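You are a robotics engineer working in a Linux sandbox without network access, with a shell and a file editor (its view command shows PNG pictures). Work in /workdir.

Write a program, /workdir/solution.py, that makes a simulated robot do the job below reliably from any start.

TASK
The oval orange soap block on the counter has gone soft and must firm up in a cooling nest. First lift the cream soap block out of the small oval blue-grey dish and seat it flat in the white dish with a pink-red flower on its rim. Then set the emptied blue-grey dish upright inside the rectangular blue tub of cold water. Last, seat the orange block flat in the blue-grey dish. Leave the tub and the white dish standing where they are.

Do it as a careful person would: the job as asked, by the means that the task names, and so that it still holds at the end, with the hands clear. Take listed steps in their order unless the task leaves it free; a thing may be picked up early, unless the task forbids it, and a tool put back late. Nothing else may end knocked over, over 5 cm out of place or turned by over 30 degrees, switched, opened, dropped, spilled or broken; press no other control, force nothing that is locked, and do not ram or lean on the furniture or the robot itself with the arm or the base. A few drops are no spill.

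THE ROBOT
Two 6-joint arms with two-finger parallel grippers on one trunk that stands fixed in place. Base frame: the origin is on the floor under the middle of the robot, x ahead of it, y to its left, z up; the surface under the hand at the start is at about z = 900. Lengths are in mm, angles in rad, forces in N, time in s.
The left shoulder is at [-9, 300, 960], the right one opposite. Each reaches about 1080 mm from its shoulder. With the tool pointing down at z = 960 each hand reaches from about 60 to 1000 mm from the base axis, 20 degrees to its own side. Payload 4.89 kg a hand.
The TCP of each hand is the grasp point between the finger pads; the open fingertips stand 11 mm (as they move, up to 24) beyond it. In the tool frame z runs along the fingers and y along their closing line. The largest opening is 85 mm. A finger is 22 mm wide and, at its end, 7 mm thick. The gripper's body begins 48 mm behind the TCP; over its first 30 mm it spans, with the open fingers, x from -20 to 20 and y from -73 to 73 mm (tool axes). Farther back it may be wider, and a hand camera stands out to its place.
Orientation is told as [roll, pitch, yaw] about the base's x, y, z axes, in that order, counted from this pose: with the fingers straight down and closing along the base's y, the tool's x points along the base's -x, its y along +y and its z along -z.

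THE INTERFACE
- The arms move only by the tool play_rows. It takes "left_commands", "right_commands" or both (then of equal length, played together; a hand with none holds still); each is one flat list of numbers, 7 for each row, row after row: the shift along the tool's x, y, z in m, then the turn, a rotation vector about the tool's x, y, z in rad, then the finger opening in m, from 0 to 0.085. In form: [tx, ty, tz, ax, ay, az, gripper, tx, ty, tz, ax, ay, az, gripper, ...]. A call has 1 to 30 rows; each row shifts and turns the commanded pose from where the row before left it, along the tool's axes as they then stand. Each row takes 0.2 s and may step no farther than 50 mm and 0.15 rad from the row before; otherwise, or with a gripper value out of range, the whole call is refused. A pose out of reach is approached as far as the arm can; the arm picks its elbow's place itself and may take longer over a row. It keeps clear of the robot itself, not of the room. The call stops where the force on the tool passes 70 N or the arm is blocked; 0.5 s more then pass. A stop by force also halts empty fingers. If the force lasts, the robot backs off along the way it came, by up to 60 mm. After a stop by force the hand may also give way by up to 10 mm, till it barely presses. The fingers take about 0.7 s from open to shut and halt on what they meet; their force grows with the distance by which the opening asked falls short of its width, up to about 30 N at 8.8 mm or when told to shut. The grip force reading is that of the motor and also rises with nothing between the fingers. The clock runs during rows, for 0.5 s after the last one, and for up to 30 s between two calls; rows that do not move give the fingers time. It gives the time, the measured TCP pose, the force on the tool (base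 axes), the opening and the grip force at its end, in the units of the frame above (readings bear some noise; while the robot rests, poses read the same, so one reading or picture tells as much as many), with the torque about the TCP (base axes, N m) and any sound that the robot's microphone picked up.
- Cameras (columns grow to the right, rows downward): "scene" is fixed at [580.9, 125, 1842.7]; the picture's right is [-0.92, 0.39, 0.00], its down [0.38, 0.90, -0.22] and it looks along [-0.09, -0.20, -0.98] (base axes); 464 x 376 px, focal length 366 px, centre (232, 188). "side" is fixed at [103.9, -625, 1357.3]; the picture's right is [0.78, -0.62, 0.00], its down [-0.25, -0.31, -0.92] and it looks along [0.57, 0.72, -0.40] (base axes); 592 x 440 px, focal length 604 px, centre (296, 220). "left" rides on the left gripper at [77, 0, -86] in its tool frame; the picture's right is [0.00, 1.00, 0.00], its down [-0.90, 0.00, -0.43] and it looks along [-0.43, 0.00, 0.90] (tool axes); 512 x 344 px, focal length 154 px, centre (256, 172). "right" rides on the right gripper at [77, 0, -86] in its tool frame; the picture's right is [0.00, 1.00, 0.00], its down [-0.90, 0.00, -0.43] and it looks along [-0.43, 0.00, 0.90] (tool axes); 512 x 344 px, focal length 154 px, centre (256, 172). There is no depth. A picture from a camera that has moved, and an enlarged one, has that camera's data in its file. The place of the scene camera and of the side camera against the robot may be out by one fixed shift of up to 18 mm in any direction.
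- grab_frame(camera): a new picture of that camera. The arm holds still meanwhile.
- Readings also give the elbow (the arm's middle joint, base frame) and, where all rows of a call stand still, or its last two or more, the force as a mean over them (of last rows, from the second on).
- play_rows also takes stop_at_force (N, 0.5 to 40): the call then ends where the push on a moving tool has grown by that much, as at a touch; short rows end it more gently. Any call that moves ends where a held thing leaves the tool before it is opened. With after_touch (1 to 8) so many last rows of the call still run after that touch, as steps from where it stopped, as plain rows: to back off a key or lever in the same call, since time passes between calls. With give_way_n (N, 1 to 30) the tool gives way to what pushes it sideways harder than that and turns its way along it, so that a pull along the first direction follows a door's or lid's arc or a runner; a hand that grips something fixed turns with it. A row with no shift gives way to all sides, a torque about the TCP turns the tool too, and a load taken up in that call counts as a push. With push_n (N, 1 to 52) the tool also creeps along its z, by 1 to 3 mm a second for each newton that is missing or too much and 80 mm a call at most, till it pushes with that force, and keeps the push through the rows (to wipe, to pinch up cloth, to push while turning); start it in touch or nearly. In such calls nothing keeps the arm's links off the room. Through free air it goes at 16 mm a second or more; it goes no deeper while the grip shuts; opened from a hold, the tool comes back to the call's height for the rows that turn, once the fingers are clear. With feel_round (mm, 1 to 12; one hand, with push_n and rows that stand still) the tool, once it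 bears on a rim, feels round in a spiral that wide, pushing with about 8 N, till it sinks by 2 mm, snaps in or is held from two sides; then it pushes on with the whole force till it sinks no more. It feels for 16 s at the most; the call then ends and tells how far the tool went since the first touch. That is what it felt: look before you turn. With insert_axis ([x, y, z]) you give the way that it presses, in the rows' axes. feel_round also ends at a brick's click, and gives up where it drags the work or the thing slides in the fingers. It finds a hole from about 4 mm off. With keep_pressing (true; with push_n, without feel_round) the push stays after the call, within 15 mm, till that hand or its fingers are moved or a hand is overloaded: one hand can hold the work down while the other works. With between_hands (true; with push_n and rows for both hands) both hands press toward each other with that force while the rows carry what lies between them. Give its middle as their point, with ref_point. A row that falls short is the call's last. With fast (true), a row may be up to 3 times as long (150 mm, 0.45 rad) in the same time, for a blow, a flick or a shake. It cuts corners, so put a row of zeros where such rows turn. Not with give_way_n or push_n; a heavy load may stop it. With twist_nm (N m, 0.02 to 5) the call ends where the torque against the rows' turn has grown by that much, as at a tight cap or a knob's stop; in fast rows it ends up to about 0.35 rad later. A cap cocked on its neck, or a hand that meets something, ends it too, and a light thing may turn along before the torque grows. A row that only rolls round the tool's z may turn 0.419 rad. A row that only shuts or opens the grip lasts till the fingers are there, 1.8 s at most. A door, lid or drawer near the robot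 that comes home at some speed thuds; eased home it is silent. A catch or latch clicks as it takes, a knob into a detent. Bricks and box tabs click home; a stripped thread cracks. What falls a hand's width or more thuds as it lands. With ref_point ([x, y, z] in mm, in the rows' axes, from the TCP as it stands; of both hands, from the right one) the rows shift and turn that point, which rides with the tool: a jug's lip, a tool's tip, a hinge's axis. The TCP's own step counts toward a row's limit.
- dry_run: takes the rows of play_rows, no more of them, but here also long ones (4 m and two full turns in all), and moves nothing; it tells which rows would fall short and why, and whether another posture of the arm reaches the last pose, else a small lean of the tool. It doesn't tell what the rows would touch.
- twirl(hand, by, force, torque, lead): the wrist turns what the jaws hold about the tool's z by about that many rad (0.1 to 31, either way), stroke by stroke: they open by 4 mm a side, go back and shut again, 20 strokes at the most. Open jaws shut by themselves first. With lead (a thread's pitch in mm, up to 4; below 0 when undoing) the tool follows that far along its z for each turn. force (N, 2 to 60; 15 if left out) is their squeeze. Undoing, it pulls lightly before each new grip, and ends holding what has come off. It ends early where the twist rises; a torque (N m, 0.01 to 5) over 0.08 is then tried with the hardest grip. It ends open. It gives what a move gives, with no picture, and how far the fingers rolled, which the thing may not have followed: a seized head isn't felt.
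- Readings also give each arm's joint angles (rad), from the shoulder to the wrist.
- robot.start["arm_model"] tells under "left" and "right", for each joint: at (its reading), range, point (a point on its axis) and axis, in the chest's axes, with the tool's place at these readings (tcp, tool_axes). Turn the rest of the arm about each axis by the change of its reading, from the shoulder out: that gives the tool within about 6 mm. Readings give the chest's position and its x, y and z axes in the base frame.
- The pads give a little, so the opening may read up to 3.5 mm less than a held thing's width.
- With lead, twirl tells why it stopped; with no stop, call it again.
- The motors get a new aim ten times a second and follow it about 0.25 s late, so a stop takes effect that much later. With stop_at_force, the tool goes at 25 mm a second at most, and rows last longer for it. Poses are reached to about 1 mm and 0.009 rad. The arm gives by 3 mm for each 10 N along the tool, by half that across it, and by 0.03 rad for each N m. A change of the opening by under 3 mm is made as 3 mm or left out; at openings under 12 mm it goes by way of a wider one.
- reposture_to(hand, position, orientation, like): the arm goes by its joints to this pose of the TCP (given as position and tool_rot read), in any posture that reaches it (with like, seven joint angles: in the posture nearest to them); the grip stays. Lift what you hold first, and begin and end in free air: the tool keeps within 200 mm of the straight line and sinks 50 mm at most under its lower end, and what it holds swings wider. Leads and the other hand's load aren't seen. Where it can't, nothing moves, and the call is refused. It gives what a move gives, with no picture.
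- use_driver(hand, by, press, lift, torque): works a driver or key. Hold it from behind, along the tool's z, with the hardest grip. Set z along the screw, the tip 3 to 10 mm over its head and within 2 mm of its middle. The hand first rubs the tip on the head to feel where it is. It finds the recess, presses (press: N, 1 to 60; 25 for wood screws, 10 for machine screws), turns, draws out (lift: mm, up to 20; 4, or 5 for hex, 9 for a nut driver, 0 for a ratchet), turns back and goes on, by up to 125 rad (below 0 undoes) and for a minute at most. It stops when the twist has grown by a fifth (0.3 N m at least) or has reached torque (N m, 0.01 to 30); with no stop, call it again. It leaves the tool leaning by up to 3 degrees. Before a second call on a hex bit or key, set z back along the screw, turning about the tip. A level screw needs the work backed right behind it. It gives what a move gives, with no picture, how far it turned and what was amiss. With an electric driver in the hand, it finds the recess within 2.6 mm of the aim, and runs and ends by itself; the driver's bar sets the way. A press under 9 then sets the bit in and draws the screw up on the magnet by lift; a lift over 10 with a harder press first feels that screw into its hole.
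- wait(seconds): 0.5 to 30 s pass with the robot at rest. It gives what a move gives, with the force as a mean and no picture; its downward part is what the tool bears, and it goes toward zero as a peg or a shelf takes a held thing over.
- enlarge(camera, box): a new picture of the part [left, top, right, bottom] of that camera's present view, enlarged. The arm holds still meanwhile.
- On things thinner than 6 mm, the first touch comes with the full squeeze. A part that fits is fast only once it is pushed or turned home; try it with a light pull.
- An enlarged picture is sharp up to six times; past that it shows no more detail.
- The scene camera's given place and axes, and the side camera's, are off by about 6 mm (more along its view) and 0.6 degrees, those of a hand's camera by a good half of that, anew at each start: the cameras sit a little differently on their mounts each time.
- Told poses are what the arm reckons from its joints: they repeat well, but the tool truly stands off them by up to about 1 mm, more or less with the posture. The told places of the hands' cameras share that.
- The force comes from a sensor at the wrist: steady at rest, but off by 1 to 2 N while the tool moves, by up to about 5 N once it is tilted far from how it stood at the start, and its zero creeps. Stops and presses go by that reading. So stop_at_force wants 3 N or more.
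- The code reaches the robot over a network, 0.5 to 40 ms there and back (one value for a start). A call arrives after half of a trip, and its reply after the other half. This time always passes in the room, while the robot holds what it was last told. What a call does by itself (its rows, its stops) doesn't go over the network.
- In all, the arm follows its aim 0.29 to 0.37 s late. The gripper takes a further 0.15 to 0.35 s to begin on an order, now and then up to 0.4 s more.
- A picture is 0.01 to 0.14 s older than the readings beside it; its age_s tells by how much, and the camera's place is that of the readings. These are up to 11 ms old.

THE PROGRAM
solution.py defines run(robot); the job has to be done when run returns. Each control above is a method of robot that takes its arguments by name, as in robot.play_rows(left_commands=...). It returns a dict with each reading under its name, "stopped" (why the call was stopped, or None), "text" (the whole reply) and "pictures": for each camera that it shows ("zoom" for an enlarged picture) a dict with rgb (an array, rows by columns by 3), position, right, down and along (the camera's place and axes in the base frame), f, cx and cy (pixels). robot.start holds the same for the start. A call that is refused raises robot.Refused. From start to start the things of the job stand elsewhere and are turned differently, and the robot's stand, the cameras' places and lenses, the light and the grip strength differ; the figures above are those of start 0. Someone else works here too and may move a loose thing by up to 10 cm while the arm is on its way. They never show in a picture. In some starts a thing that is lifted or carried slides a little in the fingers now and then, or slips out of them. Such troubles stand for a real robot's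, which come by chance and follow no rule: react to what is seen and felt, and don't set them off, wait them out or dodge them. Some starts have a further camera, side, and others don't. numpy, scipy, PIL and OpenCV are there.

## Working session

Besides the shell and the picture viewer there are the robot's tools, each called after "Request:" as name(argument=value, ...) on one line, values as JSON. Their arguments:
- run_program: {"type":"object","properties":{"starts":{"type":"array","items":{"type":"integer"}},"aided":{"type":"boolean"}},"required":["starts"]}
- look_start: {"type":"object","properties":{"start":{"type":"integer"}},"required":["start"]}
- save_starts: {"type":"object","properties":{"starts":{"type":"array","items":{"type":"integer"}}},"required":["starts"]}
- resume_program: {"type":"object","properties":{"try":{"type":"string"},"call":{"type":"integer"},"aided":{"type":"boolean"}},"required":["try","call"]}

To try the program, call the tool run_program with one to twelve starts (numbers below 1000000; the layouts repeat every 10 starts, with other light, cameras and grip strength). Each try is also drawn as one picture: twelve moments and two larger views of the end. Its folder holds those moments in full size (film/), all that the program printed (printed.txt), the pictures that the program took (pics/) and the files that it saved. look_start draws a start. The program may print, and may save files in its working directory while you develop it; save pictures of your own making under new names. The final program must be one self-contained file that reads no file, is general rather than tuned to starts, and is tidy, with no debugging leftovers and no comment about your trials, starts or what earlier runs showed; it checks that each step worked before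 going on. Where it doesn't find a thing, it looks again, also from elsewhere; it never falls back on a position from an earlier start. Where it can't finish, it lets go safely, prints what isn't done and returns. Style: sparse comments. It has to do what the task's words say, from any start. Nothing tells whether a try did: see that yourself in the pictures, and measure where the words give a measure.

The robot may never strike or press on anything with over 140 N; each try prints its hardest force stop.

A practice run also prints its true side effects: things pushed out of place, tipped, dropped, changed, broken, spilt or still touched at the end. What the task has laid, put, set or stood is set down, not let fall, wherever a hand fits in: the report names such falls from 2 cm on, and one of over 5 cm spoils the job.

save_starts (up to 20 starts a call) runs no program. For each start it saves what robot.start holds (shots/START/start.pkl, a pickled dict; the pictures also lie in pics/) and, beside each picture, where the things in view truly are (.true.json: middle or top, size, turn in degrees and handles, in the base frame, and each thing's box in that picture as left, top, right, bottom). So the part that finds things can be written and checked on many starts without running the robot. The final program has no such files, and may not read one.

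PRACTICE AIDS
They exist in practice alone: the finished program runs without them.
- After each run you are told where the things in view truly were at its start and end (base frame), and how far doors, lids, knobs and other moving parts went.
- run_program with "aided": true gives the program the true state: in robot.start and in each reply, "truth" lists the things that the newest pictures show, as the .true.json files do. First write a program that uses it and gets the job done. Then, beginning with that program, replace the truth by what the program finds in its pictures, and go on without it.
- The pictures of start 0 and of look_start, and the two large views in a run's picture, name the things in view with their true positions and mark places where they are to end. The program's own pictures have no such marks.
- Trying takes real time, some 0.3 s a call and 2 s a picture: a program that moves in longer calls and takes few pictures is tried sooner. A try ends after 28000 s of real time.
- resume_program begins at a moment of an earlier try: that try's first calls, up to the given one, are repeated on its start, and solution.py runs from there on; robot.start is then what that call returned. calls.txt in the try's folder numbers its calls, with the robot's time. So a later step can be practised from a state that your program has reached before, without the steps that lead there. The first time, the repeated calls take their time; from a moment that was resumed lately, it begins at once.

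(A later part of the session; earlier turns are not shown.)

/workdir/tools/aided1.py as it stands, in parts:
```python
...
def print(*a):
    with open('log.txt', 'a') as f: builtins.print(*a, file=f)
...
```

```bash
cd /workdir && sed -n 520,1146p solution.py
```

```text
        size = np.array(self.first.visible.shape[::-1])
        half = np.clip(radius * self.first.scale(point) * np.array([1.25, 1.0]), 16, size / 2)
        middle = np.clip(self.first.project(point), half, size - half)
        box = [int(v) for v in np.r_[middle - half, middle + half]]
        return self.robot.enlarge(camera=self.name, box=box)["pictures"]["zoom"]

    def look(self, point=None, radius=None, correction=0.0):
        view = View(self.picture(point, radius), self.cast, correction)
        self.cast = view.cast
        return view


class Hand(Camera):
    """An arm with its gripper and camera."""

    def __init__(self, robot, side):
        super().__init__(robot, side)
        self.reading = robot.start
        self.first_pose = self.pose
        self.side = 1 if side == "left" else -1
        self.opening = WIDE_OPEN
        self.correction = np.zeros(3)   # of the camera's place, in the tool frame
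        self.calibrated = False
        self.load = None                # (shape, pose in the tool frame)

    @property
    def pose(self):
        return tool_pose(self.reading[self.name + "_position"], *self.reading[self.name + "_tool_rot"])

    @property
    def gap(self):
        return self.reading[self.name + "_finger_gap"]

    @property
    def holding(self):
        return self.load is not None and self.gap > self.opening + 2.5

    def look(self, point=None, radius=None, past_load=True):
        if point is not None:
            point = self.first_pose @ (self.pose.inverse() @ point)
        view = super().look(point, radius, self.pose.R @ self.correction)
        for part in gripper_parts(self.gap):
            view.hide(self.pose @ part)
        if self.load and past_load:
            shape, held = self.load
            view.hide(self.pose @ held @ shape.body, 4.0)
        return view

    def play(self, rows, **options):
        """False if the rows were cut short."""
        for i in range(0, len(rows), 30):
            commands = [float(v) for row in rows[i:i + 30] for v in (*row, self.opening / 1000)]
            self.reading = self.robot.play_rows(**{self.name + "_commands": commands}, **options)
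            if self.reading["stopped"]:
                return False
        return True

    def grip(self, opening):
        self.opening = opening
        self.play([np.zeros(6)])

    def move(self, goal, step=35.0, **options):
        """The load, or else the TCP, goes in a straight line; the wrist turns by way of its middle."""
        start = self.pose
        if not start.differs(goal, 0.5, 0.008):
            return True
        point = self.load[1].p if self.load else np.zeros(3)
        ends, angles = np.array([start @ point, goal @ point]), np.array([tool_angles(start), tool_angles(goal)])
        count = int(max(np.linalg.norm(ends[1] - ends[0]) / step, np.abs(angles[1] - angles[0]).sum() / 0.13)) + 1
        rows = []
        for share in np.arange(1, count + 1) / count:
            pose = tool_pose([1 - share, share] @ ends, *[1 - share, share] @ angles)
            pose = pose.shifted(-pose.R @ point)
            change = start.inverse() @ pose
            rows.append(np.r_[change.p / 1000, Rotation.from_matrix(change.R).as_rotvec()])
            start = pose
        return self.play(rows, **options)

    def feel(self, goal, step=5.0, force=4.0):
        """Moves until something is touched; returns how far short of the goal that was."""
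        self.move(goal, step, stop_at_force=force)
        return np.linalg.norm(self.pose.p - goal.p)

    def travel(self, goal):
        if self.pose.p[2] < LOOK_HEIGHT - 5:
            self.move(self.pose.at_height(LOOK_HEIGHT), 20.0)
        if not self.load:
            self.opening = WIDE_OPEN
        self.move(goal)

    def withdraw(self):
        self.move(self.pose.backed(45), 10.0)

    def park(self):
        self.travel(tool_pose([430, 380 * self.side, SURVEY_HEIGHT]))


# ---------------------------------------------------------------- grasps

@dataclass(eq=False)
class Grasp:
    tool: Pose           # in the thing's frame
    opening: float
    squeeze: float
    release: float
    aside: float = 0.0   # it is set down this far along its length, to leave room for a finger
    penalty: float = 0.0


def soap_grasps(soap):
    length, width = 2 * np.array(soap.half)
    for yaw in (0, np.pi):
        yield Grasp(tool_pose([0, 0, 13.5], yaw=yaw), width + 8, width - 7, width + 5)
        yield Grasp(tool_pose([0, 0, 7], yaw=yaw + np.pi / 2), length + 8, length - 7, length + 6, penalty=12.0)


def leans(tool):
    """The tool leaning about its closing line; less so away from the robot, where tall things stand."""
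    yaw = tool_angles(tool)[2]
    poses = [tool_pose(tool.p, pitch=pitch, yaw=yaw) for pitch in (-0.5, -0.3, 0.3, 0.5)]
    return [pose for pose in poses if pose.R[0, 2] > -0.35]


def skew_grasps(soap, pose):
    """Leaning pinches from every side, to get a soap out of a tight spot or off its side."""
    for yaw in pose.yaw + np.arange(24) * np.pi / 12:
        for middle in leans(tool_pose(pose.p, yaw=yaw)):
            width = np.ptp(pose @ soap.body @ middle.R[:, 1])
            tool = middle.backed(fingertip(width - 6) + 6 - soap.rest)
            yield Grasp(pose.inverse() @ tool, width + 8, 2 * soap.rest - 7, width + 8)


def cages(soap, pose, floor, turned):
    """Loose holds on the top of a soap, with the fingertips above the rim of its dish."""
    gap = 1.76 * (soap.half[0] if turned else soap.half[1])
    for yaw in pose.yaw + turned + np.array([0, np.pi]):
        tool = tool_pose([*pose.p[:2], floor + 2 * soap.rest - 7 + fingertip(gap)], yaw=yaw)
        opening = np.ptp(pose @ soap.body @ tool.R[:, 1]) + 4
        yield Grasp(pose.inverse() @ tool, opening, gap, opening)


def flattest(pose, grasp):
    """How a thing in that grasp comes closest to lying flat as the tool leans."""
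    return min((tool @ grasp.tool.inverse() for tool in leans(pose @ grasp.tool)), key=lambda laid: laid.tilt)


def rim_grasps():
    """A pinch on either end of the dish, leaning as its wall does; the slanting ones are for a dish on its side."""
    for slant, end, yaw in product((0, -0.55, 0.55), (-1, 1), (-np.pi / 2, np.pi / 2)):
        R = turn([0, 0.26 * end, 0]) @ turn([slant, 0, 0]) @ tool_pose([0, 0, 0], yaw=yaw).R
        depth = (14.7 - 11 * abs(np.sin(slant))) / np.cos(slant)
        tool = Pose(np.array([55.8 * end, 0, 31]), R).backed(fingertip(20) - depth)
        yield Grasp(tool, 20, 0, 14, aside=-10.0 * end, penalty=60 * abs(slant))


def spreads():
    """Loose holds on the dish from within, along its length."""
    for yaw in (-np.pi / 2, np.pi / 2):
        yield Grasp(tool_pose([0, 0, DISH.floor + 4 + fingertip(50)], yaw=yaw), 50, 76, 50)


GRASPS = {CREAM: list(soap_grasps(CREAM)), ORANGE: list(soap_grasps(ORANGE)), DISH: list(rim_grasps())}


def gripper_points(gap):
    """Points spread through the gripper and its camera."""
    camera = np.array([[x, y, z] for z in (-65, -110) for y in (-25, 25) for x in (55, 100)], float)
    shares = [np.c_[1 - s, s] for s in (np.linspace(0, 1, n) for n in (3, 4, 4))]
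    return np.concatenate([np.einsum("ia,jb,kc,abcd->ijkd", *shares, part.reshape(2, 2, 2, 3)).reshape(-1, 3)
                           for part in gripper_parts(gap) + [camera]])


def seat(thing, vessel, grasp, yaw):
    """Where the thing is to lie, in the vessel's frame."""
    return Pose.flat(grasp.aside * np.cos(yaw), 0, vessel.floor + thing.rest, yaw)


# ---------------------------------------------------------------- job

class Failure(Exception):
    pass


STEPS = [(CREAM, FLOWERED, [DISH]), (DISH, TUB, []), (ORANGE, DISH, [TUB])]   # thing, vessel, what else is near
COUNTER_MIDDLE, COUNTER_EXTENT = (600, 0), (300, 650)
NEAT, PASSABLE, ANYWHERE = 4.5, 8.0, 35.0   # how far off the middle of its dish a soap may lie


class Job:
    def __init__(self, robot):
        self.scene = Camera(robot, "scene")
        self.hands = Hand(robot, "left"), Hand(robot, "right")
        self.hand = self.hands[0]
        self.known = {}
        self.missed = {}        # where a thing last seemed not to be
        self.handled = set()
        self.unsettled = set()  # handled, and not felt to stand in its vessel since
        self.blocked = []       # tool poses at which a grasp has failed
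        self.clutter = Clutter()
        self.done = []

    # ------------------------------------------------------------ finding

    def use(self, y):
        """Works with the hand on that side; the other one makes way."""
        self.hand, other = self.hands if y > 0 else self.hands[::-1]
        other.park()
        return self.hand

    def holder(self, shape, point):
        """The vessel that a thing would lie in there, if any."""
        for vessel in (DISH, FLOWERED, TUB):
            if vessel in self.known and vessel.half[0] > shape.half[0]:
                if np.all(np.abs(self.known[vessel].inverse() @ point)[:2] < 0.55 * np.array(vessel.half)):
                    return vessel
        return None

    def ground(self, shape, point):
        vessel = self.holder(shape, point)
        return self.known[vessel].p[2] + vessel.floor if vessel else COUNTER

    def match(self, shape, views, point, extent):
        """The thing near that point, level on its ground unless it has been handled and clearly lies askew."""
        foot = self.ground(shape, point)
        level = search(shape, views[0], point[:2], (extent, extent), foot)[0]
        if self.ground(shape, level.pose.p) != foot:
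            foot = self.ground(shape, level.pose.p)
            level = search(shape, views[0], level.pose.p[:2], (20, 20), foot)[0]
        if len(views) > 1:
            level = fit(shape, views, level.pose)
        if shape in self.handled:
            askew = fit_askew(shape, views, level.pose)
            clearer = askew.edge > (1.2 if len(views) == 1 else 1.12) * level.edge and askew.score > level.score
            if clearer and askew.pose.differs(level.pose, 6.0, 0.2):
                return askew
        level.pose = level.pose.levelled().at_height(foot + shape.rest)
        return level

    def spot(self, camera, shape, wide):
        """Picks out the likeliest places in a whole picture and makes sure in enlargements."""
        checked = []
        for rough in search(shape, wide, COUNTER_MIDDLE, COUNTER_EXTENT, count=6, cell=3.0):
            if rough.score > 0.02 and all(np.linalg.norm(rough.pose.p - p) > 30 for p in checked):
                checked.append(rough.pose.p)
                seen = self.match(shape, [camera.look(rough.pose.p, shape.half[0] + 60)], rough.pose.p, 40)
                if seen.score >= shape.enough:
                    self.known[shape] = seen.pose
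                    return True
        return False

    def find(self, shape):
        """Looks over the whole counter, from one place after another."""
        hand = self.hand
        for y in (None, 230, 0, 400, -200):
            if y is not None:
                hand.travel(tool_pose([500, y * hand.side, SURVEY_HEIGHT], pitch=-0.2))
            below = np.array([hand.pose.p[0] + 80 * (y is not None), hand.pose.p[1], COUNTER])
            for camera, part in ((hand, ()), (hand, (below, 220)), (self.scene, ())):
                if self.spot(camera, shape, camera.look(*part)):
                    return
        raise Failure(f"the {shape.name} is not to be seen")

    def survey(self):
        views = {}
        for hand in self.hands:
            hand.travel(tool_pose([500, 230 * hand.side, SURVEY_HEIGHT], pitch=-0.2))
            views[hand] = hand.look()
        views[self.scene] = self.scene.look()
        for shape in (TUB, FLOWERED, DISH, CREAM, ORANGE):
            cameras = self.hands if shape in (FLOWERED, DISH, CREAM) else self.hands[::-1]
            if not any(self.spot(camera, shape, views[camera]) for camera in (*cameras, self.scene)):
                self.use(cameras[0].side)
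                self.find(shape)
        for hand in self.hands:
            self.clutter.add(views[hand], self.known)

    def look_down_on(self, shape, yaw):
        hand = self.hand
        point = self.known[shape].p
        above = tool_pose([point[0] - 20 * abs(yaw), point[1], LOOK_HEIGHT], yaw=yaw)
        if hand.load:
            above = above.shifted(above.R @ [-25, 0, -55])
        if hand.pose.differs(above, 25.0, 0.1):
            hand.travel(above)
        return hand.look(point, shape.half[0] + 65)

    def locate(self, shape):
        """Measures the thing from close above, going after it if it is not where it was."""
        yaws = self.hand.side * np.array([0, -1.2, 1.2])
        for _ in range(7):
            guess = self.known[shape].p
            views = [self.look_down_on(shape, yaws[0])]
            seen = self.match(shape, views, guess, 60)
            if seen.score >= shape.enough:
                self.known[shape] = seen.pose
                if np.linalg.norm((seen.pose.p - guess)[:2]) > 30:
                    continue
                if seen.pose.tilt > 1e-3 or shape in self.unsettled:
                    views.append(self.look_down_on(shape, yaws[1]))
                    seen = self.match(shape, views, guess, 60)
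                if seen.score >= shape.enough:
                    self.known[shape] = seen.pose
                    return seen.pose
            self.find(shape)
            if np.linalg.norm((self.known[shape].p - guess)[:2]) < 30:
                yaws = np.roll(yaws, -1)
        raise Failure(f"the {shape.name} cannot be made out")

    def calibrate(self, shape):
        """Finds where the hand's camera really sits from looks at one thing with the wrist turned."""
        hand = self.hand
        for _ in range(3):
            if hand.calibrated:
                return
            pose = self.locate(shape)
            foot = self.ground(shape, pose.p) + shape.rest
            system, seen = [], []
            for yaw, back in ((0, 0), (np.pi / 2, 30), (-np.pi / 2, 30)):
                hand.travel(tool_pose([pose.p[0] - back, pose.p[1], LOOK_HEIGHT], yaw=yaw))
                view = hand.look(pose.p, shape.half[0] + 45)
                level = search(shape, view, pose.p[:2], (24, 24), foot)[0]
                seen.append(fit(shape, [view], level.pose, STANDING + [0, 0, 15, 0, 0, 0], 4.0).pose.p - foot * UP)
                system.append(np.c_[-hand.pose.R, np.eye(3)[:, :2]])
            system, seen = np.concatenate(system), np.concatenate(seen)
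            solution = np.linalg.lstsq(system, seen, rcond=None)[0]
            if np.linalg.norm(hand.correction + solution[:3]) < 25:
                hand.correction = hand.correction + solution[:3]
                hand.calibrated = np.abs(system @ solution - seen).max() < 2.5

    def still_there(self, shape):
        """Whether the thing is where it was measured; a part of it in view will do."""
        pose = self.known[shape]
        view = self.hand.look(pose.p, shape.half[0] + 45)
        here = fit(shape, [view], pose, UNMOVED, 1.5)
        rival = search(shape, view, pose.p[:2], (50, 50), pose.p[2] - shape.rest)[0]
        moved = rival.score > max(1.3 * here.score, 0.6 * shape.enough) and np.linalg.norm(rival.pose.p - pose.p) > 4
        if not moved and here.score >= 0.5 * shape.enough:
            return True
        if np.linalg.norm(self.missed.get(shape, np.inf) - pose.p) < 4:
            return True     # measured anew and found unmoved, so this view is a poor one
        self.missed[shape] = pose.p
        if moved:
            self.known[shape] = rival.pose
        return False

    # ------------------------------------------------------------ handling

    def effort(self, tool, opening, thing):
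        """How much the gripper would be in the way of other things there, and how the wrist would be strained."""
        points = tool @ gripper_points(opening)
        cost = 2.0 * self.clutter.count(points)
        for shape, pose in self.known.items():
            if shape is not thing:
                top = pose @ (shape.lines[0] if shape.lines else shape.body)
                apart = np.linalg.norm(points[:, None, :2] - top[None, :, :2], axis=2)
                below = np.clip((top[None, :, 2] - points[:, None, 2]) / 8, 0, 1)
                cost += (np.clip(4 - apart, 0, 3) * below).max(1).sum()
        yaw = abs(tool_angles(tool)[2])
        cost += yaw ** 2 + 500 * max(0, yaw - 2.1)
        return cost - 6 * tool.R[0, 2] + 10 * tool.tilt + 150 * max(0, tool.tilt - 0.6)

    def pick_effort(self, thing, grasp):
        tool = self.known[thing] @ grasp.tool
        failures = sum(np.linalg.norm(tool.p - other.p) < 6 and abs(tool.R[:, 1] @ other.R[:, 1]) > 0.98
                       for other in self.blocked)
        return self.effort(tool, grasp.opening, thing) + grasp.penalty + 120 * failures

    def plan(self, thing, vessel):
        """The grasp, and the thing's yaw in the vessel, that take the least effort."""
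        def total(option):
            grasp, yaw = option
            tool = self.known[vessel] @ seat(thing, vessel, grasp, yaw) @ grasp.tool
            return self.pick_effort(thing, grasp) + self.effort(tool, grasp.release, thing)

        return min(((grasp, yaw) for grasp in GRASPS[thing] for yaw in (0.0, np.pi)), key=total)

    def open_spot(self, soap, grasp):
        """A place on the counter near the soap with room all round."""
        pose = flattest(self.known[soap], grasp)
        others = {shape: other for shape, other in self.known.items() if shape is not soap}
        rings = ((20, -10), (40, -10), (60, -10), (65, 30), (85, 65))
        room = np.concatenate([oval(radius, radius, z, spacing=8) for radius, z in rings])
        nearest = min(other.p[0] for other in self.known.values())

        def cost(spot):
            taken = any(np.all(np.abs(other.inverse() @ spot.p)[:2] < np.array(shape.half) + 55)
                        for shape, other in others.items())
            return (1000 * taken + 2 * self.clutter.count(spot.p + room) + np.linalg.norm(spot.p - pose.p) / 20
                    + self.effort(spot @ grasp.tool, grasp.release, soap))

        return min((Pose(np.array([x, y, COUNTER + soap.rest]), pose.R) for x in np.arange(nearest, pose.p[0] + 90, 30)
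                    for y in pose.p[1] + np.arange(-150, 151, 30)), key=cost)

    def lay_out(self, soap):
        """Takes a soap from close beside something, or off its side, and lays it flat in the open."""
        pose = self.known[soap]
        grasp = min(skew_grasps(soap, pose),
                    key=lambda option: self.pick_effort(soap, option) + 200 * max(flattest(pose, option).tilt, 0.3))
        spot = self.open_spot(soap, grasp)
        if self.pick(soap, grasp):
            self.set_down(spot)
            self.let_go(grasp)

    def slide(self, thing, holds, goal):
        """Takes the thing to the goal without lifting it, in the best of those loose holds."""
        hand, ends = self.hand, (self.known[thing], goal)
        hold = min(holds, key=lambda option: sum(self.effort(end @ option.tool, option.opening, thing) for end in ends))
        if self.reach(thing, hold):
            hand.grip(hold.squeeze)
            hand.feel(goal @ hold.tool)
            hand.grip(hold.release)
            hand.withdraw()
            self.known[thing] = goal

    def nudge(self, soap, vessel):
        """Slides a soap to the middle of the dish it lies in, crosswise and then lengthwise."""
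        middle = self.known[vessel]
        for turned in (0, np.pi / 2):
            pose = self.locate(soap)
            goal = Pose(np.r_[middle.p[:2], pose.p[2]], turn(UP * wrap(middle.yaw - pose.yaw, np.pi)) @ pose.R)
            self.slide(soap, cages(soap, pose, middle.p[2] + vessel.floor, turned), goal)

    def reach(self, thing, grasp):
        """Brings the open fingers round the thing; False if it has moved or something is in the way."""
        hand = self.hand
        tool = self.known[thing] @ grasp.tool
        if tool.tilt > 1.0:
            raise Failure(f"the {thing.name} lies too steeply to be taken")
        hand.opening = grasp.opening
        hand.move(tool.backed(45).at_height(max(LOOK_HEIGHT + 10, tool.p[2] + 60)))
        for goal in (tool.backed(45), tool):
            short = hand.feel(goal)
            moved = not self.still_there(thing)
            if moved or short > 4:
                if not moved:
                    self.blocked.append(tool)
                if goal is tool:
                    hand.withdraw()
                return False
        self.handled.add(thing)
        self.unsettled.add(thing)
        return True

    def pick(self, thing, grasp):
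        hand = self.hand
        if not self.reach(thing, grasp):
            return False
        hand.load = thing, hand.pose.inverse() @ self.known[thing]
        hand.grip(grasp.squeeze)
        if hand.holding and hand.gap < grasp.release - 1:
            return True
        self.blocked.append(hand.pose)
        self.let_go(grasp)
        return False

    def let_go(self, grasp):
        hand = self.hand
        thing, held = hand.load
        self.known[thing] = hand.pose @ held
        hand.load = None
        hand.grip(grasp.release)
        hand.withdraw()

    def check_load(self):
        """Sees how the thing lies in the fingers; False if it has gone."""
        hand = self.hand
        if hand.holding:
            thing, held = hand.load
            pose, pads = hand.pose @ held, hand.pose.backed(-17)
            view = hand.look(pose.p, thing.half[0] + 30, past_load=False)
            here, rival = fit(thing, [view], pose, UNMOVED, 1.5), fit_held(thing, view, pads, pose)
            if rival.edge > 1.2 * here.edge and rival.score > 0.6 * thing.enough:
                hand.load = thing, hand.pose.inverse() @ rival.pose
        return hand.holding

    def over(self, goal, height):
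        """The tool's pose that has the load straight over its goal, its lowest point at that height."""
        thing, held = self.hand.load
        return goal.shifted(UP * (height - (goal @ thing.body)[:, 2].min())) @ held.inverse()

    def lift(self):
        hand = self.hand
        thing, held = hand.load
        pose = hand.pose @ held
        if hand.holding and (pose @ thing.body)[:, 2].min() < CARRY_HEIGHT - 4:
            hand.move(self.over(pose, CARRY_HEIGHT), 12.0)

    def set_down(self, pose):
        hand = self.hand
        self.lift()
        if hand.holding:
            hand.move(self.over(pose, CARRY_HEIGHT), 22.0)
        if hand.holding:
            hand.feel(pose.shifted(-6 * UP) @ hand.load[1].inverse(), 3.0, 3.5)

    def place(self, vessel, grasp, yaw):
        """Carries the load to the vessel and sets it down in it; False if it is lost or doesn't go in."""
        hand = self.hand
        place = seat(hand.load[0], vessel, grasp, yaw)
        for _ in range(3):
            self.lift()
            if not self.check_load():
                break
            self.lift()
            hand.move(self.over(self.known[vessel] @ place, CARRY_HEIGHT), 22.0)
            if self.lower(vessel, place):
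                return True
        return False

    def lower(self, vessel, place):
        """Goes down in stages, checking load and vessel; True once the load rests on the vessel's floor."""
        hand = self.hand
        for _ in range(5):
            if not self.check_load():
                return False
            if not self.still_there(vessel):
                self.lift()
                if hand.holding:
                    self.locate(vessel)
                return False
            goal = self.known[vessel] @ place
            hover = self.over(goal, self.known[vessel].p[2] + vessel.level + 14)
            if not hand.pose.differs(hover, 2.0, 0.04):
                break
            if hand.feel(hover) > 4:
                return False
        tool = goal @ hand.load[1].inverse()
        if hand.feel(tool.shifted(10 * UP), force=3.5) > 4:
            return False
        hand.feel(tool.shifted(-6 * UP), 2.0, 3.5)
        return hand.holding and hand.pose.p[2] < tool.p[2] + 5.5

    def centred(self, thing, vessel, slack):
        """Whether the thing lies along the vessel; a soap within `slack` of its middle."""
        pose = self.known[vessel].inverse() @ self.known[thing]
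        room = np.array(vessel.half) - thing.half if thing is DISH else slack
        return np.all(np.abs(pose.p[:2]) < room) and abs(wrap(pose.yaw, np.pi)) < slack / 22

    def seated(self, thing, vessel, slack):
        height = self.known[thing].p[2] - thing.rest - self.known[vessel].p[2] - vessel.floor
        return self.centred(thing, vessel, slack) and abs(height) < 5 and self.known[thing].tilt < 0.15

    def verify(self, thing, vessel, slack):
        try:
            self.locate(vessel)
            self.locate(thing)
        except Failure:
            self.hand.park()
            wide = self.scene.look()
            if not (self.spot(self.scene, vessel, wide) and self.spot(self.scene, thing, wide)):
                raise
        return self.seated(thing, vessel, slack)

    def make_room(self, thing, effort, last):
        """Shifts a thing that cannot be taken as it lies, by another means than `last`; tells by which, if any."""
        pose = self.known[thing]
        if thing is DISH:
            in_tub = self.known[TUB].inverse() @ pose
            if self.seated(DISH, TUB, PASSABLE) and abs(in_tub.p[0]) < 9 and last != "slide":
                aside = Pose.flat(np.copysign(13, in_tub.p[0]), 0, TUB.floor, in_tub.yaw)
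                self.slide(DISH, spreads(), self.known[TUB] @ aside)
                return "slide"
            return None
        vessel = self.holder(thing, pose.p)
        if vessel in (DISH, FLOWERED) and not self.centred(thing, vessel, PASSABLE) and last != "nudge":
            self.nudge(thing, vessel)
            return "nudge"
        if pose.tilt > 0.7 or (effort > 110 and last != "lay out"):
            self.lay_out(thing)
            return "lay out"
        return None

    def transfer(self, thing, vessel, near):
        hand = self.use((self.known[thing].p[1] + self.known[vessel].p[1]) / 2)
        self.calibrate(TUB if vessel is DISH else vessel)
        shifted, slack = None, NEAT
        for _ in range(12):
            for shape in sorted([thing, vessel, *near], key=lambda s: -s.half[0]):
                self.locate(shape)
                if shape in (thing, vessel):
                    self.clutter.add(hand.look(), self.known)
            start = self.known[thing]
            grasp, yaw = self.plan(thing, vessel)
            effort = self.pick_effort(thing, grasp)
            if effort > (100 if thing is DISH else 20) and self.seated(thing, vessel, PASSABLE):
                return      # in place already, with no room to take it up again
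            shifted = self.make_room(thing, effort, shifted)
            if shifted or not self.pick(thing, grasp):
                continue
            placed = False
            try:
                placed = self.place(vessel, grasp, yaw)
            finally:
                if not placed:
                    self.set_down(start)
                self.let_go(grasp)
            if placed:
                self.unsettled.remove(thing)
                if self.verify(thing, vessel, slack):
                    return
                slack = min(slack + 1.5, PASSABLE)
        if not self.verify(thing, vessel, ANYWHERE):
            raise Failure(f"the {thing.name} could not be seated in the {vessel.name}")

    def work(self):
        self.survey()
        for step in STEPS:
            self.transfer(*step)
            self.done.append(step)
        for step in STEPS[::-1]:
            self.use(self.known[step[1]].p[1])
            self.done.remove(step)
            if not self.verify(*step[:2], PASSABLE):
                self.transfer(*step)
            self.done.append(step)


def run(robot):
    job = Job(robot)
    try:
        job.work()
    except (Failure, robot.Refused) as reason:
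        print("Stopped:", reason)
    for hand in job.hands:
        hand.park()
    for step in STEPS:
        print("Done:" if step in job.done else "NOT done:", step[0].name, "into the", step[1].name)
```

```bash
cd /workdir && for s in 3643 3865 4198 4209 3421; do echo "== $s"; ls runs/028_start$s; cat runs/028_start$s/printed.txt; done; sed -n 1,200p runs/028_start3643/calls.txt | cut -c1-150 | head -60; cat tools/s3.py; cat tools/s4.py
```

```text
== 3643
calls.txt
film
film.png
pics
printed.txt
solution.py
Done: cream soap into the flowered dish
Done: blue-grey dish into the blue tub
Done: orange soap into the blue-grey dish
== 3865
calls.txt
film
film.png
pics
printed.txt
solution.py
Done: cream soap into the flowered dish
Done: blue-grey dish into the blue tub
Done: orange soap into the blue-grey dish
== 4198
calls.txt
film
film.png
pics
printed.txt
solution.py
Done: cream soap into the flowered dish
Done: blue-grey dish into the blue tub
Done: orange soap into the blue-grey dish
== 4209
calls.txt
film
film.png
pics
printed.txt
solution.py
Done: cream soap into the flowered dish
Done: blue-grey dish into the blue tub
Done: orange soap into the blue-grey dish
== 3421
calls.txt
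film
film.png
pics
printed.txt
solution.py
Done: cream soap into the flowered dish
Done: blue-grey dish into the blue tub
Done: orange soap into the blue-grey dish
1 1.2 s play_rows
2 1.3 s grab_frame
3 2.6 s play_rows
4 2.6 s grab_frame
5 2.6 s grab_frame
6 2.9 s enlarge
7 3.4 s enlarge
8 3.6 s enlarge
9 4.2 s enlarge
10 4.6 s enlarge
11 4.8 s enlarge
12 5.1 s enlarge
13 6.9 s play_rows
14 8.8 s play_rows
15 8.8 s enlarge
16 9.9 s play_rows
17 9.9 s enlarge
18 13.4 s play_rows
19 13.4 s enlarge
20 19.4 s play_rows
21 19.4 s enlarge
22 22.9 s play_rows
23 22.9 s enlarge
24 23.2 s grab_frame
25 25.3 s play_rows
26 25.4 s enlarge
27 25.5 s enlarge
28 25.7 s grab_frame
29 27.5 s play_rows
30 31.2 s play_rows
31 31.2 s enlarge
32 34.0 s play_rows
33 34.0 s enlarge
34 35.4 s play_rows
35 37.3 s play_rows
36 37.3 s enlarge
37 40.4 s play_rows
38 40.4 s enlarge
39 40.6 s enlarge
40 43.6 s play_rows
41 43.6 s enlarge
42 43.8 s enlarge
43 45.7 s play_rows
44 47.9 s play_rows
45 49.6 s play_rows
46 51.3 s play_rows
47 52.7 s play_rows
48 54.2 s play_rows
49 54.3 s enlarge
50 54.6 s enlarge
51 57.2 s play_rows
52 60.1 s play_rows
53 60.1 s enlarge
54 61.2 s play_rows
55 61.2 s enlarge
56 64.7 s play_rows
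57 64.7 s enlarge
58 70.5 s play_rows
59 70.5 s enlarge
60 74.0 s play_rows
import sys; sys.path.insert(0,'/workdir/tools')
from dev2 import *
R=load('022_start43')
ims=[]
for ii in ((56,),(57,),(56,57),(60,),(61,),(62,),(63,),(62,63)):
    d=R[ii[0]]; vs=[view(R[i]) for i in ii]
    j=Job.__new__(Job); j.known=known(d); j.handled={DISH}
    t=time.time(); s=j.match(DISH,vs,truth(d,DISH).p,60)
    print(ii,d['tag'][-20:],d['truth']['soap dish']['centre'],'%.2f e%.2f c%.2f'%(s.score,s.edge,s.colour),err(d,DISH,s.pose).round(1),'%.2fs'%(time.time()-t))
    ims.append(draw(vs[0],[(DISH,s.pose,(255,0,0))],label=str(ii)))
ims=[cv2.resize(im,(400,312)) for im in ims]
cv2.imwrite('/workdir/out/m.png',np.vstack([np.hstack(ims[:4]),np.hstack(ims[4:])])[...,::-1])
import sys; sys.path.insert(0,'/workdir/tools')
from dev2 import *
R=load('025_start54')
ims=[]
for ii in ((46,),(47,),(46,47),(52,),(53,),(52,53),(58,59),(65,66)):
    d=R[ii[0]]; vs=[view(R[i]) for i in ii]
    j=Job.__new__(Job); j.known=known(d); j.handled={DISH}
    t=time.time(); s=j.match(DISH,vs,truth(d,DISH).p,60)
    print(ii,d['tag'][-20:],d['truth']['soap dish']['centre'],'%.2f e%.2f c%.2f'%(s.score,s.edge,s.colour),err(d,DISH,s.pose).round(1),'%.2fs'%(time.time()-t))
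    ims.append(draw(vs[0],[(DISH,s.pose,(255,0,0))],label=str(ii)))
ims=[cv2.resize(im,(400,312)) for im in ims]
cv2.imwrite('/workdir/out/m.png',np.vstack([np.hstack(ims[:4]),np.hstack(ims[4:])])[...,::-1])
```

```bash
cd /workdir && cat tools/dev2.py; cat tools/s2.py; cat tools/brief.py; for s in 3643 3865 4198 4209 3421; do echo "== $s"; awk '{printf "%s", ($4=="play_rows"?"P":($4=="enlarge"?"e":"G"))} END {print ""}' runs/028_start$s/calls.txt; done; ls runs/028_start3643/pics | head -100 | tr '\n' ' '
```

```text
import sys,types,pickle,glob,time,numpy as np,cv2
sys.path.insert(0,'/workdir/tools')
from mont import mont
M=types.ModuleType('sol'); sys.modules['sol']=M
import os
SRC=os.environ.get("SRC","/workdir/src")
exec(open(SRC+"/vision.py").read()+open(SRC+"/job.py").read(),M.__dict__)
from sol import *
SHN={s.name:s for s in (CREAM,ORANGE,DISH,TUB,FLOWERED)}
TN={CREAM: 'milk soap bar', ORANGE: 'honey soap bar', DISH: 'soap dish', TUB: 'tablet tub', FLOWERED: 'flower dish'}
def load(run):
    R=pickle.load(open(f'/workdir/runs/{run}/rec.pkl','rb'))
    for i,d in enumerate(R): d['i']=i; d['run']=run
    return R
def tool(d): return Pose(d['p'],d['R'])
def known(d): return {SHN[k]:Pose(*v) for k,v in d['known'].items()}
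def held(d): return d.get('load') and (SHN[d['load'][0]],Pose(*d['load'][1:]))
def view(d,past=True):
    if 'p' not in d: return View(d['pic'],d['cast'])
    v=View(d['pic'],d['cast'],d['R']@d['corr'])
    for part in gripper_parts(d['gap']): v.hide(tool(d)@part)
    if past and d.get('load'): sh,h=held(d); v.hide(tool(d)@h@sh.body,4.0)
    return v
def truth(d,sh):
    t=d['truth'].get(TN[sh])
    if not t: return None
    c=np.array(t.get('centre',t.get('top')),float)
    return Pose.flat(c[0],c[1],c[2]-{DISH:14.3,TUB:4,FLOWERED:6}.get(sh,0),np.radians(t['yaw']+(90 if sh in(DISH,FLOWERED) else 0)))
def fresh(d,sh): return d['truth'].get(TN[sh],{}).get('at')==d['i']+1
def err(d,sh,pose):
    t=d['truth'][TN[sh]]; c=pose@(UP*{DISH:14.3,TUB:4,FLOWERED:6}.get(sh,0))
    return np.r_[c-t.get('centre',t.get('top')),np.degrees(wrap(pose.yaw-truth(d,sh).yaw,sh.period)),np.degrees(pose.tilt)-t.get('tilt',0)]
def draw(v,items=(),mask=True,label=''):
    im=np.clip(v.rgb*min(2.5,210/np.percentile(v.rgb,95)),0,255).astype(np.uint8).copy()
    if mask:
        cs,_=cv2.findContours((v.visible<0.5).astype(np.uint8),cv2.RETR_LIST,cv2.CHAIN_APPROX_NONE); cv2.drawContours(im,cs,-1,(0,255,255),1)
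    for sh,pose,col in items:
        for u in v.project(v.contour(sh,pose)[0]): cv2.circle(im,(int(u[0]),int(u[1])),0,col,-1)
    cv2.putText(im,label,(4,16),0,.55,(255,255,0),2)
    return im
import sys; sys.path.insert(0,'/workdir/tools')
from dev2 import *
from multiprocessing import Pool
def one(run):
    out=[]
    R=load(run)
    for a,d in zip(R,R[1:]):
        last=d['tag'].split('/')[-1]
        if last=='locate:blue-grey' and d['zoom'] and fresh(d,DISH) and 'p' in d and abs(d['corr']).sum()>0:
            vs=[view(a),view(d)] if a['tag']==d['tag'] and a['zoom'] and tool(a).differs(tool(d),999,0.5) else [view(d)]
            j=Job.__new__(Job); j.known=known(d); j.handled={DISH}
            s=j.match(DISH,vs,truth(d,DISH).p,60)
            out.append((run,d['i'],len(vs),d['truth']['soap dish'].get('tilt',0),s.score,*err(d,DISH,s.pose)))
    return out
if __name__=='__main__':
    runs=sorted(x.split('/')[-2] for x in glob.glob('/workdir/runs/0[12][0-9]*/rec.pkl') if x.split('/')[-2][:3] in ('015','016','018','019','020','021','022','025'))
    with Pool(os.cpu_count()) as p: res=sum(p.map(one,runs),[])
    pickle.dump(res,open(sys.argv[1],'wb')); print(len(res))
import sys,re,glob
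for pat in sys.argv[1:]:
  for f in sorted(glob.glob(f'/workdir/runs/{pat}*/log.txt')):
    print('==',f.split('/')[-2])
    for l in open(f):
        l=re.sub(r' +',' ',l.rstrip())
        if re.search(r'SOUND|find|Trace|Error|END|locate|lay_out|nudge|\]False|(reach|pick|place|verify|still_there|spot|lower) .*-> False',l) or re.search(r'pick \(.*skew',l): print(l[:150])
== 3643
PGPGGeeeeeeePPePePePePeGPeeGPPePePPePeePeePPPPPPeePPePePePePeGPeGPPePePPePeePeePPPPPPeePeeGPeGPPePPeeGPeGPPePePPePeePeePPPPPPeePeeeePPeePP
== 3865
PGPGGeeeeePPePePePePePePePePeGPeeGPPePePPePeePeePPPPPPeePPePePePePeGPeGPPePPeGPePeGPPePePPePeePeePPPPPPeePeeGPeGPPePePPePeePeePPPPPPeePeePeePPeePP
== 4198
PGPGGeeeeePPePePePePeGPeeGPPePePPePeePeePPPPPPeePPeGPeGPPePePPPeGPeGePeGPPePePPePeePeePPPPPPeePPePePePePeeGPeGPPePePPePeePeePPPPPPeePeeeePPeePP
== 4209
PGPGGeeeeePPePePePePeGPeeGPPePePPePeePeePPPPPPeePPePePePePeGPeGPPePePPePeePeePPPePPeePeePPPPPPeePeeGPeGPPePePPePeePeePPPPPPeePeeeePPeePP
== 3421
PGPGGeeeeePPePePePePeGPeeGPPePePPePeePeePPPPPPeePPePePePePeGPeGPPePePPePeePeePPPPPPeePeeGPeGPPePePPePeePeePPPPPPeeeeeePPeePP
000_left.json 000_left.png 000_right.json 000_right.png 000_scene.json 000_scene.png 000_side.json 000_side.png 002_left.json 002_left.png 004_right.json 004_right.png 005_scene.json 005_scene.png 006_zoom.json 006_zoom.png 007_zoom.json 007_zoom.png 008_zoom.json 008_zoom.png 009_zoom.json 009_zoom.png 010_zoom.json 010_zoom.png 011_zoom.json 011_zoom.png 012_zoom.json 012_zoom.png 016_zoom.json 016_zoom.png 018_zoom.json 018_zoom.png 020_zoom.json 020_zoom.png 023_zoom.json 023_zoom.png 025_zoom.json 025_zoom.png 026_left.json 026_left.png 029_zoom.json 029_zoom.png 030_zoom.json 030_zoom.png 031_left.json 031_left.png 035_zoom.json 035_zoom.png 037_zoom.json 037_zoom.png 041_zoom.json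 041_zoom.png 043_zoom.json 043_zoom.png 044_zoom.json 044_zoom.png 047_zoom.json 047_zoom.png 048_zoom.json 048_zoom.png 056_zoom.json 056_zoom.png 057_zoom.json 057_zoom.png 062_zoom.json 062_zoom.png 064_zoom.json 064_zoom.png 066_zoom.json 066_zoom.png 069_zoom.json 069_zoom.png 071_zoom.json 071_zoom.png 072_right.json 072_right.png 075_zoom.json 075_zoom.png 076_right.json 076_right.png 080_zoom.json 080_zoom.png 083_zoom.json 083_zoom.png 086_zoom.json 086_zoom.png 089_zoom.json 089_zoom.png 090_zoom.json 090_zoom.png 092_zoom.json 092_zoom.png 093_zoom.json 093_zoom.png 102_zoom.json 102_zoom.png 103_zoom.json 103_zoom.png 105_zoom.json 105_zoom.png 
```

```bash
cd /workdir && cat > tools/seq.py <<'EOF'
import sys,glob,cv2,numpy as np
run=sys.argv[1]; a,b=int(sys.argv[2]),int(sys.argv[3]); out=sys.argv[4]
calls=[l.split() for l in open(f'/workdir/runs/{run}/calls.txt')]
pics=[c for c in calls if c[3]!='play_rows']
files=sorted(f for f in glob.glob(f'/workdir/runs/{run}/pics/*.png') if not f.split('/')[-1].startswith('000'))
print(len(pics),len(files))
ims=[]
for c,f in zip(pics,files):
    if a<=int(c[0])<=b:
        im=cv2.imread(f); im=np.clip(im*min(2.5,210/np.percentile(im,95)),0,255).astype(np.uint8)
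        im=cv2.resize(im,(300,230),interpolation=cv2.INTER_AREA)
        cv2.putText(im,f'{run[-4:]} #{c[0]} {c[1]}s',(4,16),0,.5,(0,0,255),2); ims.append(im)
while len(ims)%5: ims.append(np.zeros_like(ims[0]))
cv2.imwrite(out,np.vstack([np.hstack(ims[i:i+5]) for i in range(0,len(ims),5)]))
EOF
python tools/seq.py 028_start3643 88 112 out/a.png; python tools/seq.py 028_start3865 10 30 out/b.png; python tools/seq.py 028_start3865 66 90 out/c.png; python tools/seq.py 028_start4198 48 82 out/d.png; python tools/seq.py 028_start4209 66 92 out/e.png
```

```text
71 71
73 73
73 73
72 72
68 68
```

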